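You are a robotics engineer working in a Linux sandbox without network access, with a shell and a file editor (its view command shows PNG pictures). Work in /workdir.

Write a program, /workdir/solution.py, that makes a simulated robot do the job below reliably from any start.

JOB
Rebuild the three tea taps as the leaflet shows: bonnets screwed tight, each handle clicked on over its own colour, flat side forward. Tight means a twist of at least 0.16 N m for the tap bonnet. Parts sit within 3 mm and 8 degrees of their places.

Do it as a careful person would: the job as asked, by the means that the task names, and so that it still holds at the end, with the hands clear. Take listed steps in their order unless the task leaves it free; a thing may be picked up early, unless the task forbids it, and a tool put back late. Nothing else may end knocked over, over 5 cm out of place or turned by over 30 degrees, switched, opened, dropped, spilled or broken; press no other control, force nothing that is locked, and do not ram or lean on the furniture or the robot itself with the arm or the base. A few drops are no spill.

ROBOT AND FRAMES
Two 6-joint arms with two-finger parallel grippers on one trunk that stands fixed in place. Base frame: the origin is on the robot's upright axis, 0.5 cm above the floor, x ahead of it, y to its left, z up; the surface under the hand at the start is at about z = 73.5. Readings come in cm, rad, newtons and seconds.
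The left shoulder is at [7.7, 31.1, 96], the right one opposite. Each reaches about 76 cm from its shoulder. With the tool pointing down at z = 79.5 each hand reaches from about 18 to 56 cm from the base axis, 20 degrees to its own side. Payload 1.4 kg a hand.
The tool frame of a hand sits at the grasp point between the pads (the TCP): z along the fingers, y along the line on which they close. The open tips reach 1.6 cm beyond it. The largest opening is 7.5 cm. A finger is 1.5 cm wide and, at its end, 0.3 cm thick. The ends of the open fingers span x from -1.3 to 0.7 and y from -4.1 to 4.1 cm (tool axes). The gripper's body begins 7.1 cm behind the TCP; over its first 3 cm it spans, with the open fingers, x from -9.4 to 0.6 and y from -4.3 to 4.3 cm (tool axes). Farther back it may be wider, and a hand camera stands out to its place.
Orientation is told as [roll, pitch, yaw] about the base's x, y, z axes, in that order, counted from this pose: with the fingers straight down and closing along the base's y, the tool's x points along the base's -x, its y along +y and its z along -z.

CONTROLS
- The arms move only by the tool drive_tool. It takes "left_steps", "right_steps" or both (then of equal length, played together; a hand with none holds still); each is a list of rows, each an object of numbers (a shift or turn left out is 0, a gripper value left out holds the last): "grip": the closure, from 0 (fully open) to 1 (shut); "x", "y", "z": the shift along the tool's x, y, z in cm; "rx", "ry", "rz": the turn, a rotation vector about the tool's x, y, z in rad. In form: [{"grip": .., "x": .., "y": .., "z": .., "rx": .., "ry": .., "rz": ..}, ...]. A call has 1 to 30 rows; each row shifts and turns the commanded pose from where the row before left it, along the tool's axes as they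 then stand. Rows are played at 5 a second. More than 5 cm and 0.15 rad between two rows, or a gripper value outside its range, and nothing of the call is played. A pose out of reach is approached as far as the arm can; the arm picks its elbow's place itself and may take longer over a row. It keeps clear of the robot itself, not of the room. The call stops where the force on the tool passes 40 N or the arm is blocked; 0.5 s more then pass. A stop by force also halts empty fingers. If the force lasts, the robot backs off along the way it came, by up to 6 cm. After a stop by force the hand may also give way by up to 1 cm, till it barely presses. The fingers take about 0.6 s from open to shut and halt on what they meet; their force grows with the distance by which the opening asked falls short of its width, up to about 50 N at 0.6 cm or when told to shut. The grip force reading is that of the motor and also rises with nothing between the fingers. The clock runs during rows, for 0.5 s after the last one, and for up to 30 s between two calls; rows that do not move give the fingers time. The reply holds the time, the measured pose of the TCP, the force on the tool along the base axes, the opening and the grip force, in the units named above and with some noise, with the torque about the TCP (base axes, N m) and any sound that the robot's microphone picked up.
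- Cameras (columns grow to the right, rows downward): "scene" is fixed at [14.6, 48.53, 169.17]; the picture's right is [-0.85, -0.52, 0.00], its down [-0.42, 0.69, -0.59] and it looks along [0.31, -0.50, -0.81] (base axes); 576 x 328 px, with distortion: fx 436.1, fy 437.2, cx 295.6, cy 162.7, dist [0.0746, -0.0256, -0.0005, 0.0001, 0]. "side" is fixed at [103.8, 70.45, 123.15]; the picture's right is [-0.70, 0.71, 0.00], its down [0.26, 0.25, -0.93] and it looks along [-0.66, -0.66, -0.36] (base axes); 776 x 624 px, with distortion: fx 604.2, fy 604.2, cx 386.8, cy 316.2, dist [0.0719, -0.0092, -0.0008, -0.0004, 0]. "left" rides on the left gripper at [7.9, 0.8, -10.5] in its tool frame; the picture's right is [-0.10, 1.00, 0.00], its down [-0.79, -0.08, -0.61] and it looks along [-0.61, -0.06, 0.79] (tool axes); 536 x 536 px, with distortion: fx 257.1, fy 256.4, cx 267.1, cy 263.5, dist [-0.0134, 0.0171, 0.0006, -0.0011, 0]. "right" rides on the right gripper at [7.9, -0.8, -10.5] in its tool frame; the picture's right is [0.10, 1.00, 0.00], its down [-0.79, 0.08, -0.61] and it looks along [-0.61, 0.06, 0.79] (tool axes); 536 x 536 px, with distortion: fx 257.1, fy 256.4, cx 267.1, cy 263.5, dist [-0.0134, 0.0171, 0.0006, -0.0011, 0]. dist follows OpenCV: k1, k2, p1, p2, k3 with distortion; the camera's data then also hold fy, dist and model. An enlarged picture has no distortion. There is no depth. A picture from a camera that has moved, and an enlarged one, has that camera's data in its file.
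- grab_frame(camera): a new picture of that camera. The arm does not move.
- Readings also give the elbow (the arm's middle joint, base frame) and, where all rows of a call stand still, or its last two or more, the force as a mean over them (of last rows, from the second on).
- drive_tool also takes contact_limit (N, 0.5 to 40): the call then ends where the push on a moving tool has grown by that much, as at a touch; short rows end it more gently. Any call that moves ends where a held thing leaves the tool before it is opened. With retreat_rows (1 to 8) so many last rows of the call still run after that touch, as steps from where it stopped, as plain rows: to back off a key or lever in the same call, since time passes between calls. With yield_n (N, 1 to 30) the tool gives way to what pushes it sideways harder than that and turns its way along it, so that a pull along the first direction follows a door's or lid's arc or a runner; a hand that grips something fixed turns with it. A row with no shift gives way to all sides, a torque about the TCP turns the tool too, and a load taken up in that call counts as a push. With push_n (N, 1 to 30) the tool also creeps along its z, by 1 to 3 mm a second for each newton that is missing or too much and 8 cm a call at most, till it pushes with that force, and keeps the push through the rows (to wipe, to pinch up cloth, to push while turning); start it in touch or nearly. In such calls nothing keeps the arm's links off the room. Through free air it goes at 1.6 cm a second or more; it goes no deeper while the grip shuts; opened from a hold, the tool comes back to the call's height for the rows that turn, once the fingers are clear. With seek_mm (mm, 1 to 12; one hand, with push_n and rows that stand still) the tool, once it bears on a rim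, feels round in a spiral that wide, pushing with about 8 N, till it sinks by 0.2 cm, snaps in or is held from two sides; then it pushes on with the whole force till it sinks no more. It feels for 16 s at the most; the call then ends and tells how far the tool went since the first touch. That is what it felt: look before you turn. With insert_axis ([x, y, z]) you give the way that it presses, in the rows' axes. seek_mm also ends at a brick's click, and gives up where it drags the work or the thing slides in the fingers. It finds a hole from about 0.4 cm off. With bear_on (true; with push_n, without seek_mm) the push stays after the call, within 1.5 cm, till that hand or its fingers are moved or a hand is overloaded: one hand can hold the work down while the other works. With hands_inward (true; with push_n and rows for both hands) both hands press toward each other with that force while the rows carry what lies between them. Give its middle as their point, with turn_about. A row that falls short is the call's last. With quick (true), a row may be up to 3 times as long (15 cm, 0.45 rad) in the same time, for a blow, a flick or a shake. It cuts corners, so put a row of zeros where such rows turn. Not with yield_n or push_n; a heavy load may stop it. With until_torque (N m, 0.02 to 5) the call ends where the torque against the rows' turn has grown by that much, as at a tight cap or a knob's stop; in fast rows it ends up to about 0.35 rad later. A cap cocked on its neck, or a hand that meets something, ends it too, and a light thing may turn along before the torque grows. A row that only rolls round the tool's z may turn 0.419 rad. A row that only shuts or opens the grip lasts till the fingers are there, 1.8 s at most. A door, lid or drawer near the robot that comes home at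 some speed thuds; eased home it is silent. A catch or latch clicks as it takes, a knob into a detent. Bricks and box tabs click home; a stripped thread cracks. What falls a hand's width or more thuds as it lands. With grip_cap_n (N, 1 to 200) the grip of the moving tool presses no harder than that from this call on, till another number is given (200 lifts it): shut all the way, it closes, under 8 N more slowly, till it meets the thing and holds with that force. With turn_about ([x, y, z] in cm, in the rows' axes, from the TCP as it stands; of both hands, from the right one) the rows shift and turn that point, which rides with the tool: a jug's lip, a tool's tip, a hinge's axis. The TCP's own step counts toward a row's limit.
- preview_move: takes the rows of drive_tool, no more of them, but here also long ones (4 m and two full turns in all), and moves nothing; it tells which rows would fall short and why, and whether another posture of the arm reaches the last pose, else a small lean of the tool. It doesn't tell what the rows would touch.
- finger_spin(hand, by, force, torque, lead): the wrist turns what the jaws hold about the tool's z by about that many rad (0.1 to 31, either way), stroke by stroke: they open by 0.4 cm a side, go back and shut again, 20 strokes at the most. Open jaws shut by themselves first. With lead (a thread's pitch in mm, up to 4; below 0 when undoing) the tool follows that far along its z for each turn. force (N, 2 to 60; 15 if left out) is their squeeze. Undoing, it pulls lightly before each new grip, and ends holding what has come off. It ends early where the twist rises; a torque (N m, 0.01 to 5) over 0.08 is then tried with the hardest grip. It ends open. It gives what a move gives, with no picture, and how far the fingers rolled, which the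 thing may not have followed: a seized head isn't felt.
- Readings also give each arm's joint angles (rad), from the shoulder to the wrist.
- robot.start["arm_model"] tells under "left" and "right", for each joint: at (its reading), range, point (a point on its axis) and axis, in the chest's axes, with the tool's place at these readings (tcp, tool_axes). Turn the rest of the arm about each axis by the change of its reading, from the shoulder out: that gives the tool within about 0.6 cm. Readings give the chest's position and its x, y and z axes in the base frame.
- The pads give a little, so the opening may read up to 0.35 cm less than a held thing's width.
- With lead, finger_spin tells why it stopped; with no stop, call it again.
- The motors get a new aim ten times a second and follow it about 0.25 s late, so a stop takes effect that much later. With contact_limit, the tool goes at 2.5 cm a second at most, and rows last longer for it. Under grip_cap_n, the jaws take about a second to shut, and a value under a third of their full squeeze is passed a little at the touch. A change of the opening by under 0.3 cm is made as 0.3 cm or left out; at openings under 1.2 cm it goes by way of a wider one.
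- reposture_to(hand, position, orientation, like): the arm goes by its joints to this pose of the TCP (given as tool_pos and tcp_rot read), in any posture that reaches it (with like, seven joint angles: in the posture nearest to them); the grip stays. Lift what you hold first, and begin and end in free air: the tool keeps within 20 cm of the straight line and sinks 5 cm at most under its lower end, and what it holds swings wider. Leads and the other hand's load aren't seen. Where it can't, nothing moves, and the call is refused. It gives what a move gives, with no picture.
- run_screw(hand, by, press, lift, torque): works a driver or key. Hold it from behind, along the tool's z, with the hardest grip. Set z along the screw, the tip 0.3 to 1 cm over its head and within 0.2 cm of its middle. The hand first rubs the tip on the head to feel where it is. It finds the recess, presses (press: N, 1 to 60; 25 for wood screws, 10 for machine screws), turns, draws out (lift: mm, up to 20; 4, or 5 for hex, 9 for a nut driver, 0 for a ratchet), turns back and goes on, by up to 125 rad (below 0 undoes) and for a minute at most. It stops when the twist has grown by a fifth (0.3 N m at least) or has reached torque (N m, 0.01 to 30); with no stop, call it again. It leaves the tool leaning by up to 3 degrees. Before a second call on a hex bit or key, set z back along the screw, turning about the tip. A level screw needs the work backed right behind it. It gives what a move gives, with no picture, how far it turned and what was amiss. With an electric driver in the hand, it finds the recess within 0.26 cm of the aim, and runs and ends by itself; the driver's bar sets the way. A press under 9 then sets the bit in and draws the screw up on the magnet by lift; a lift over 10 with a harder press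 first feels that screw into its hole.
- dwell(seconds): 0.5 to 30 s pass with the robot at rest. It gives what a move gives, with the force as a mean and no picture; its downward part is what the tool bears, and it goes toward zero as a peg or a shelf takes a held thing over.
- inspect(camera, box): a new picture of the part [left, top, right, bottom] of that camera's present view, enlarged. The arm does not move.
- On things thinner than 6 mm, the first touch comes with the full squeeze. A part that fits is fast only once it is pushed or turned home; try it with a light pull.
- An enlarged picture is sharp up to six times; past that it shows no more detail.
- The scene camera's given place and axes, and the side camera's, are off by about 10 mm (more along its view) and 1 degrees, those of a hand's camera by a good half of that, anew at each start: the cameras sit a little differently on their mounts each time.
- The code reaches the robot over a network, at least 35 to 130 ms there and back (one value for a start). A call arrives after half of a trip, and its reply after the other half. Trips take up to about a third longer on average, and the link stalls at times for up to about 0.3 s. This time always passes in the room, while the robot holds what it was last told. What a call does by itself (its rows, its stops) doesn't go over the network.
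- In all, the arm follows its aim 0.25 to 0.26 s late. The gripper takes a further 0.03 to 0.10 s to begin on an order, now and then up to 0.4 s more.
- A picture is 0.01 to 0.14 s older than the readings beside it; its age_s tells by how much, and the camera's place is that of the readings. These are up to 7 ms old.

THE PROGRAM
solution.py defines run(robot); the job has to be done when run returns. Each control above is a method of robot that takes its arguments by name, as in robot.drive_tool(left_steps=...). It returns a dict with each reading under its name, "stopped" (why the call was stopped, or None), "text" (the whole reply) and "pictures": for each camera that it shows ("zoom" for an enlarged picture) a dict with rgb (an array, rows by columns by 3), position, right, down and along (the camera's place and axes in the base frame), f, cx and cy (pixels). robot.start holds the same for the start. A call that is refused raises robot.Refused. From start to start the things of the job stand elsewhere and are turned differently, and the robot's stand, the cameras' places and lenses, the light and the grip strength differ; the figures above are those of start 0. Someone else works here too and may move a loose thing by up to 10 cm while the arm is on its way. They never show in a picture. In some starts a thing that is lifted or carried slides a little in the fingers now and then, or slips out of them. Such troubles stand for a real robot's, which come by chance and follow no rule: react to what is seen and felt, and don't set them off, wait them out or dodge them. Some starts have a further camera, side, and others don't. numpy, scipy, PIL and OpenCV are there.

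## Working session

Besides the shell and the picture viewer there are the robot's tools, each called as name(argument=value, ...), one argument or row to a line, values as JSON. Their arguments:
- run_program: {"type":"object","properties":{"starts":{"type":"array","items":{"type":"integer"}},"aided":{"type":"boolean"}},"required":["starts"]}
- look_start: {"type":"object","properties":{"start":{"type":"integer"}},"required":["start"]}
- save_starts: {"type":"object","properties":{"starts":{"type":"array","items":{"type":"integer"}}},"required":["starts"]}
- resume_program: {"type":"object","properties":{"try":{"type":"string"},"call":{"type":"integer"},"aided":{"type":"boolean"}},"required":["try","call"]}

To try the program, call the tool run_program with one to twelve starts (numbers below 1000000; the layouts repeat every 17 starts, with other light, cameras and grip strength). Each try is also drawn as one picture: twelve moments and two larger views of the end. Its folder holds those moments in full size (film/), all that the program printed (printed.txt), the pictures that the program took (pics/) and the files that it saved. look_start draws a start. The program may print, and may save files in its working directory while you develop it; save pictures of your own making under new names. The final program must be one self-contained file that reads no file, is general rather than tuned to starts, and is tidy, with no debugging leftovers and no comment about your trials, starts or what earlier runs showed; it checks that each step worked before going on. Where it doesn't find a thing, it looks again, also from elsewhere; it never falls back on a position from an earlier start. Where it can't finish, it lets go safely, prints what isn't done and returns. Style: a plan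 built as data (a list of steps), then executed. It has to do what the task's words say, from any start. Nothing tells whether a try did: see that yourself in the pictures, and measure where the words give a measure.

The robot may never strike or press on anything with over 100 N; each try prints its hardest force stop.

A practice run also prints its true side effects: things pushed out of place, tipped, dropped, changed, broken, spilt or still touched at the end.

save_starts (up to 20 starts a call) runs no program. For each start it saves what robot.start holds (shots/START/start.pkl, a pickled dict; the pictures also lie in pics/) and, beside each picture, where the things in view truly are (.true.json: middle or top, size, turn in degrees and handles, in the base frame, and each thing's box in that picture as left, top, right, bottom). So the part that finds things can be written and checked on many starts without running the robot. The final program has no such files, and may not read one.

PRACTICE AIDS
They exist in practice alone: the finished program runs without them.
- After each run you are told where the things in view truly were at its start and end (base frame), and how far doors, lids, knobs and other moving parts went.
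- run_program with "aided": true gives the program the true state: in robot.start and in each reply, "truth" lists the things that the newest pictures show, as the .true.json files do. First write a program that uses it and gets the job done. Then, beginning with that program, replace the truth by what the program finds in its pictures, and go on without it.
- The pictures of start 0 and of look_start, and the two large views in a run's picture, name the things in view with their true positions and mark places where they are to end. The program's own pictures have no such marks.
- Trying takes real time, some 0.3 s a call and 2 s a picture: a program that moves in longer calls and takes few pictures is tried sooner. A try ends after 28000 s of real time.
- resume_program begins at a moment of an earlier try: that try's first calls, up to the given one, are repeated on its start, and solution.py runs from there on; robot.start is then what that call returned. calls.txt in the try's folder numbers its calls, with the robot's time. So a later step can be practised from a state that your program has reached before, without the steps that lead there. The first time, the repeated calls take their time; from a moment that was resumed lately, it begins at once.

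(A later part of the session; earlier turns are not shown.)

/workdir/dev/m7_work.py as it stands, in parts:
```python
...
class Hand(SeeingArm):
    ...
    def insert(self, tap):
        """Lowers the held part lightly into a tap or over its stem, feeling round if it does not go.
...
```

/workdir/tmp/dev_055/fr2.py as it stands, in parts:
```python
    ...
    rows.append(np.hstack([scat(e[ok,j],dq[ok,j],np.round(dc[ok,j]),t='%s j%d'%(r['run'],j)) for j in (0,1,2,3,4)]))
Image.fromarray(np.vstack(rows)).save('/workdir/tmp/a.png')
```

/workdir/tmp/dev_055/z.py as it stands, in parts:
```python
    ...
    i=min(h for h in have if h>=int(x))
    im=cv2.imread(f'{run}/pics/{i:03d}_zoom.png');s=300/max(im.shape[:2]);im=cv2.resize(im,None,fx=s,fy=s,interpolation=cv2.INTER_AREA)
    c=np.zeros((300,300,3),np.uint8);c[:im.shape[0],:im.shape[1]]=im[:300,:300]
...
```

```bash
cd /workdir; cat > tmp/seg.py <<'E'
import glob,sys
def load(s):
    run=f'runs/056_start{s}'
    have=sorted(int(p.split('/')[-1].split('_')[0]) for p in glob.glob(run+'/pics/*_zoom.png'))
    C=[l.split() for l in open(run+'/calls.txt')]
    m=dict(zip([int(c[0]) for c in C if c[3]=='inspect'],have))
    segs=[]
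    for c in C:
        if c[3]=='reposture_to': segs.append([])
        segs[-1].append((int(c[0]),c[3],m.get(int(c[0]))))
    return run,segs
if __name__=='__main__':
  for s in (224,225,226,228,229,230,231,232,233):
    run,segs=load(s)
    print(s,' '.join(f"{next((p for _,_,p in g if p),'-')}:{len(g)}" for g in segs))
E
python3 tmp/seg.py
```

```text
224 3:3 -:2 10:3 14:3 -:2 20:3 24:4 -:2 32:15 50:28 83:12 97:28 128:13 143:23 169:15 186:30 218:50 271:49 322:36 360:14 375:31 408:14 422:27 450:16 467:49 518:16 534:56 592:15 608:38 -:2 649:15 665:53 -:2 721:158 -:2 886:16 903:43 -:2 949:181 -:2 1135:21 1157:42 1199:144 1346:16 1362:33 -:3 1398:28 -:2 1429:16 1445:29 -:2 1477:35 -:2 1514:14 1528:33 1562:34 -:8
225 4:3 -:2 10:3 14:3 -:2 20:3 24:4 -:2 32:12 46:33 84:12 98:26 127:12 141:29 173:13 187:51 242:47 292:49 343:29 374:12 387:29 417:17 435:29 465:15 481:54 537:13 550:69 621:14 636:50 687:15 703:39 743:149 -:2 899:14 913:46 -:2 962:144 -:2 1111:12 1124:43 1167:155 1325:13 1338:27 -:3 1369:29 -:2 1400:14 1414:30 -:2 1448:26 -:2 1475:14 1489:30 1520:32 -:8
226 3:3 7:3 11:3 -:2 17:3 21:4 -:2 29:13 45:29 78:16 97:29 130:12 144:30 177:17 196:45 244:47 294:51 347:30 379:15 395:33 429:14 -:9 454:4 458:5 464:13 492:17 495:13 521:15 525:11 536:29 566:16 583:47 631:16 648:77 727:15 742:41 -:2 786:12 799:48 -:2 850:149 -:2 1005:14 1019:48 1068:154 1225:15 1240:40 1281:156 1439:13 1452:32 -:2 1487:27 -:2 1516:12 1528:29 1557:26 1584:12 1596:30 1626:33 -:8
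228 4:3 -:2 10:3 14:3 -:2 20:3 24:4 30:13 46:41 -:2 96:16 115:29 147:14 163:30 196:15 213:47 263:51 316:54 373:33 408:13 421:32 455:15 471:30 502:13 515:91 609:14 624:71 697:15 712:49 -:2 765:16 781:48 -:3 833:151 -:2 990:19 1010:44 -:2 1057:152 -:2 1214:14 1228:42 1271:156 1429:12 1442:32 -:3 1477:29 -:2 1509:15 1524:29 1553:27 1580:15 1596:31 1627:37 -:8
229 4:3 -:2 10:3 14:3 -:2 20:3 24:4 30:20 54:26 -:2 86:14 103:26 132:12 146:23 171:13 185:29 216:33 251:58 312:31 345:13 -:9 -:2 372:5 -:3 380:5 385:11 397:32 430:17 447:29 478:12 490:58 550:14 564:58 624:12 636:45 -:2 685:14 699:44 -:2 746:163 -:2 916:12 928:40 969:145 1117:13 1130:42 1172:145 1320:13 1333:30 -:2 1365:29 -:2 1397:16 1413:31 1445:32 1477:15 1492:26 1518:35 -:8
230 3:3 7:3 11:3 -:2 17:3 21:4 25:4 31:18 52:23 -:2 81:12 96:29 128:12 142:27 171:14 186:48 238:53 294:38 334:29 364:12 377:34 413:17 430:32 464:13 477:59 538:13 552:49 602:14 617:130 -:2 752:12 765:44 -:2 812:165 -:2 983:14 998:42 1040:153 1196:15 1211:43 1255:150 1408:13 1421:29 -:2 1452:27 -:2 1482:14 1496:30 1526:27 1553:24 1578:30 1608:33 -:8
231 3:3 -:2 10:3 14:3 -:2 20:3 24:4 -:2 32:13 48:31 83:13 99:26 128:15 145:26 174:14 190:47 240:47 290:54 347:33 381:14 396:50 448:12 461:29 491:19 511:55 568:12 580:73 655:12 668:51 -:2 722:14 737:44 -:2 784:166 -:2 957:12 969:45 1015:154 1172:13 1185:41 1227:157 1387:15 1402:30 -:3 1436:27 -:2 1465:12 1477:29 1507:28 1535:12 1547:29 1577:34 -:8
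232 3:3 -:2 10:3 14:3 -:2 20:3 24:4 -:2 32:16 51:30 85:12 100:27 130:12 144:25 172:13 186:29 217:51 272:37 311:27 339:13 353:27 381:13 395:27 423:18 442:42 485:12 498:72 572:13 586:50 -:2 640:13 653:44 -:2 701:132 -:2 839:12 851:39 891:165 1060:14 1074:41 1116:141 1259:13 1272:29 -:2 1305:28 -:2 1334:12 1347:29 1376:28 1404:12 1417:29 1446:34 -:8
233 3:3 -:2 10:3 14:3 -:2 20:3 24:4 -:2 32:15 51:27 82:12 97:27 127:16 145:27 175:19 195:50 249:48 300:29 330:26 357:17 375:32 409:16 426:39 466:22 489:73 565:27 593:106 712:13 715:22 738:102 -:2 846:5 850:5 -:3 858:20 889:13 892:19 913:29 -:2 944:5 -:3 952:12 964:62 -:2 1029:16 1046:47 -:2 1096:148 -:2 1249:14 1263:57 1321:158 1481:13 1494:45 1540:159 1701:17 1718:29 -:2 1749:27 -:2 1779:12 1791:29 1820:27 1847:12 1860:27 1887:35 -:8
```

```bash
cd /workdir; cat > tmp/sheet.py <<'E'
import sys;sys.path.insert(0,'tmp')
from seg import *
import cv2,numpy as np
def im(run,i,s,n=220):
    a=cv2.resize(cv2.imread(f'{run}/pics/{i:03d}_zoom.png'),(n,n),interpolation=cv2.INTER_AREA);cv2.putText(a,f'{s}/{i}',(3,16),0,0.55,(0,255,255),2);return a
def save(ims,w,f):
    while len(ims)%w: ims.append(np.zeros_like(ims[0]))
    cv2.imwrite(f,np.vstack([np.hstack(ims[i:i+w]) for i in range(0,len(ims),w)]))
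ims=[]
for s in (226,232,233):
    run,segs=load(s);segs=[[p for _,_,p in g if p]+[len(g)] for g in segs if any(p for _,_,p in g)]
    for k in [k for k,g in enumerate(segs) if g[-1]>125][-3:]: ims.append(im(run,segs[k-1][1],s))
save(ims,3,'tmp/a.png')
ims=[]
for s,rs in ((226,[(436,464),(492,500),(521,530),(782,787)]),(229,[(350,390)]),(233,[(695,716),(835,860),(889,895),(938,956)])):
    run,segs=load(s);P=[p for g in segs for _,_,p in g if p]
    for a,b in rs: ims+=[im(run,p,s,170) for p in P if a<=p<=b]
save(ims,10,'tmp/b.png');print(len(ims))
E
python3 tmp/sheet.py
```

```text
50
```

View /workdir/tmp/a.png

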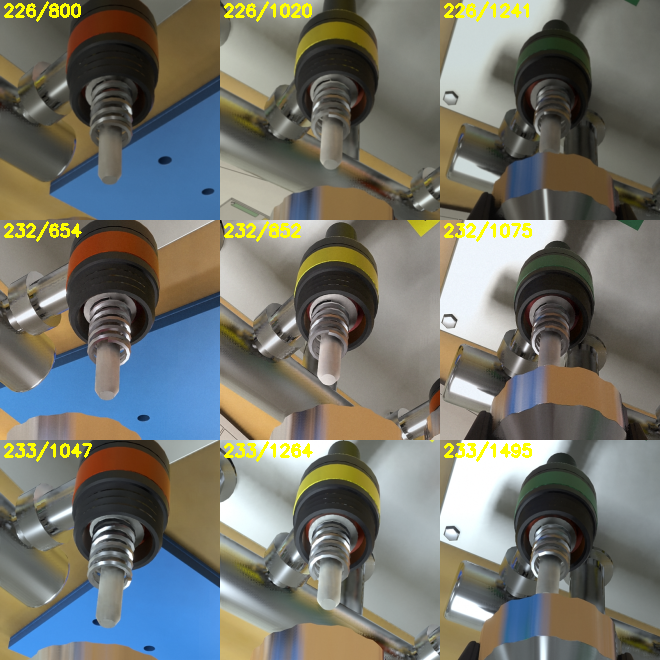

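View /workdir/tmp/b.png

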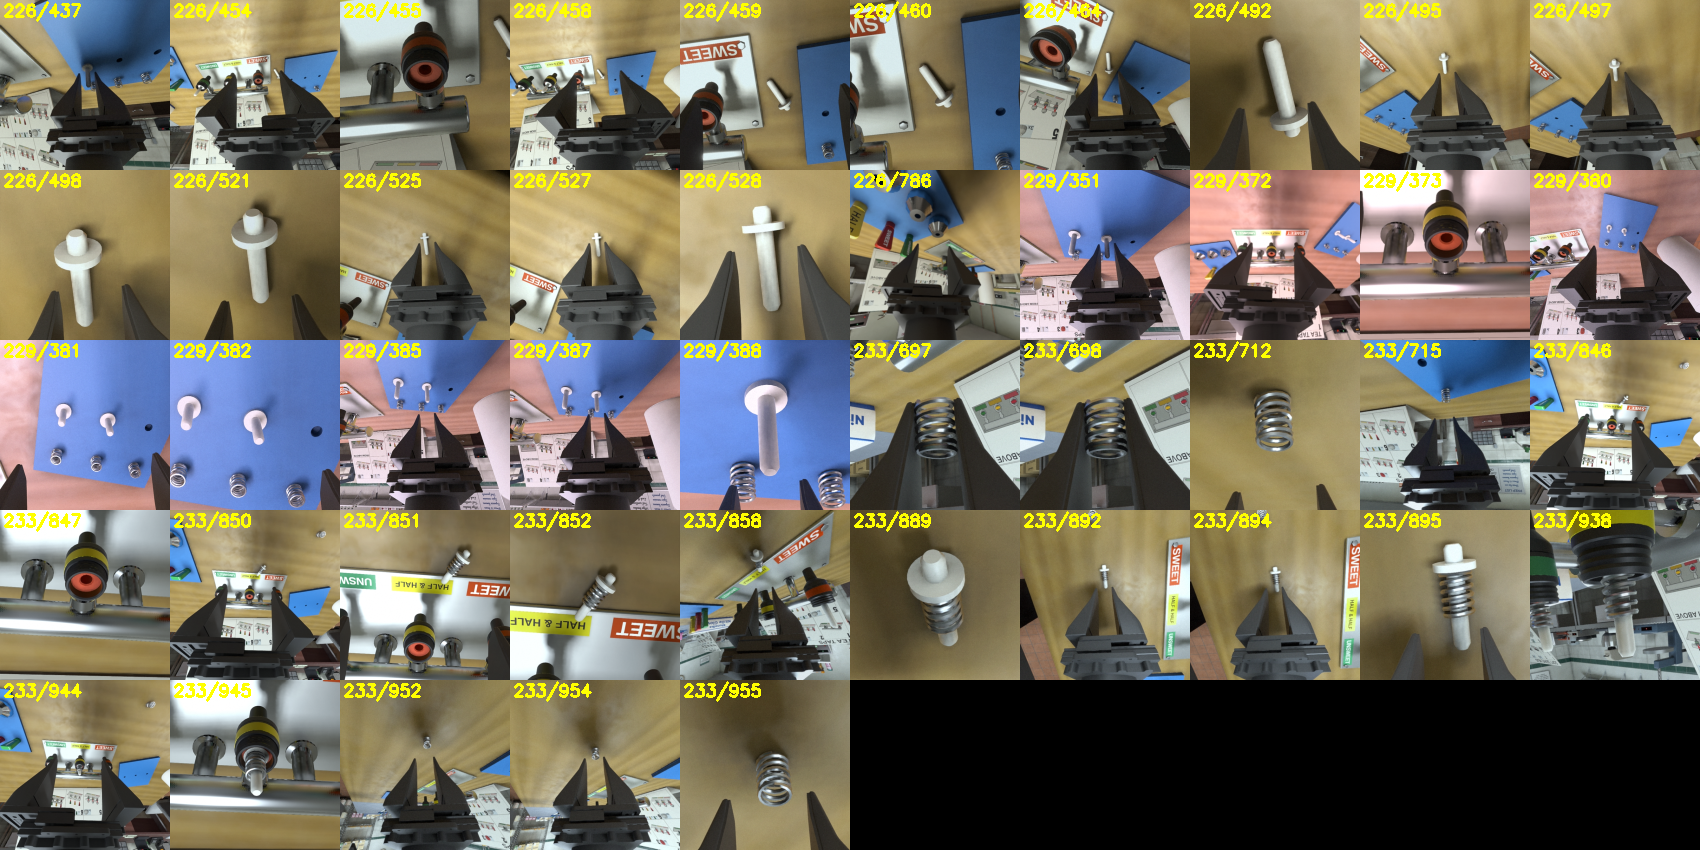

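```bash
cd /workdir; cmp solution.py runs/056_start224/solution.py && echo "same file as tested"; grep -n "print(\|open(\|pickle\|truth\|#dev" solution.py
```

```text
same file as tested
1826:        print("Giving up on a step:", problem)
1847:        print("Not done:", *filter(None, (step.action, step.tap, step.part)))
```

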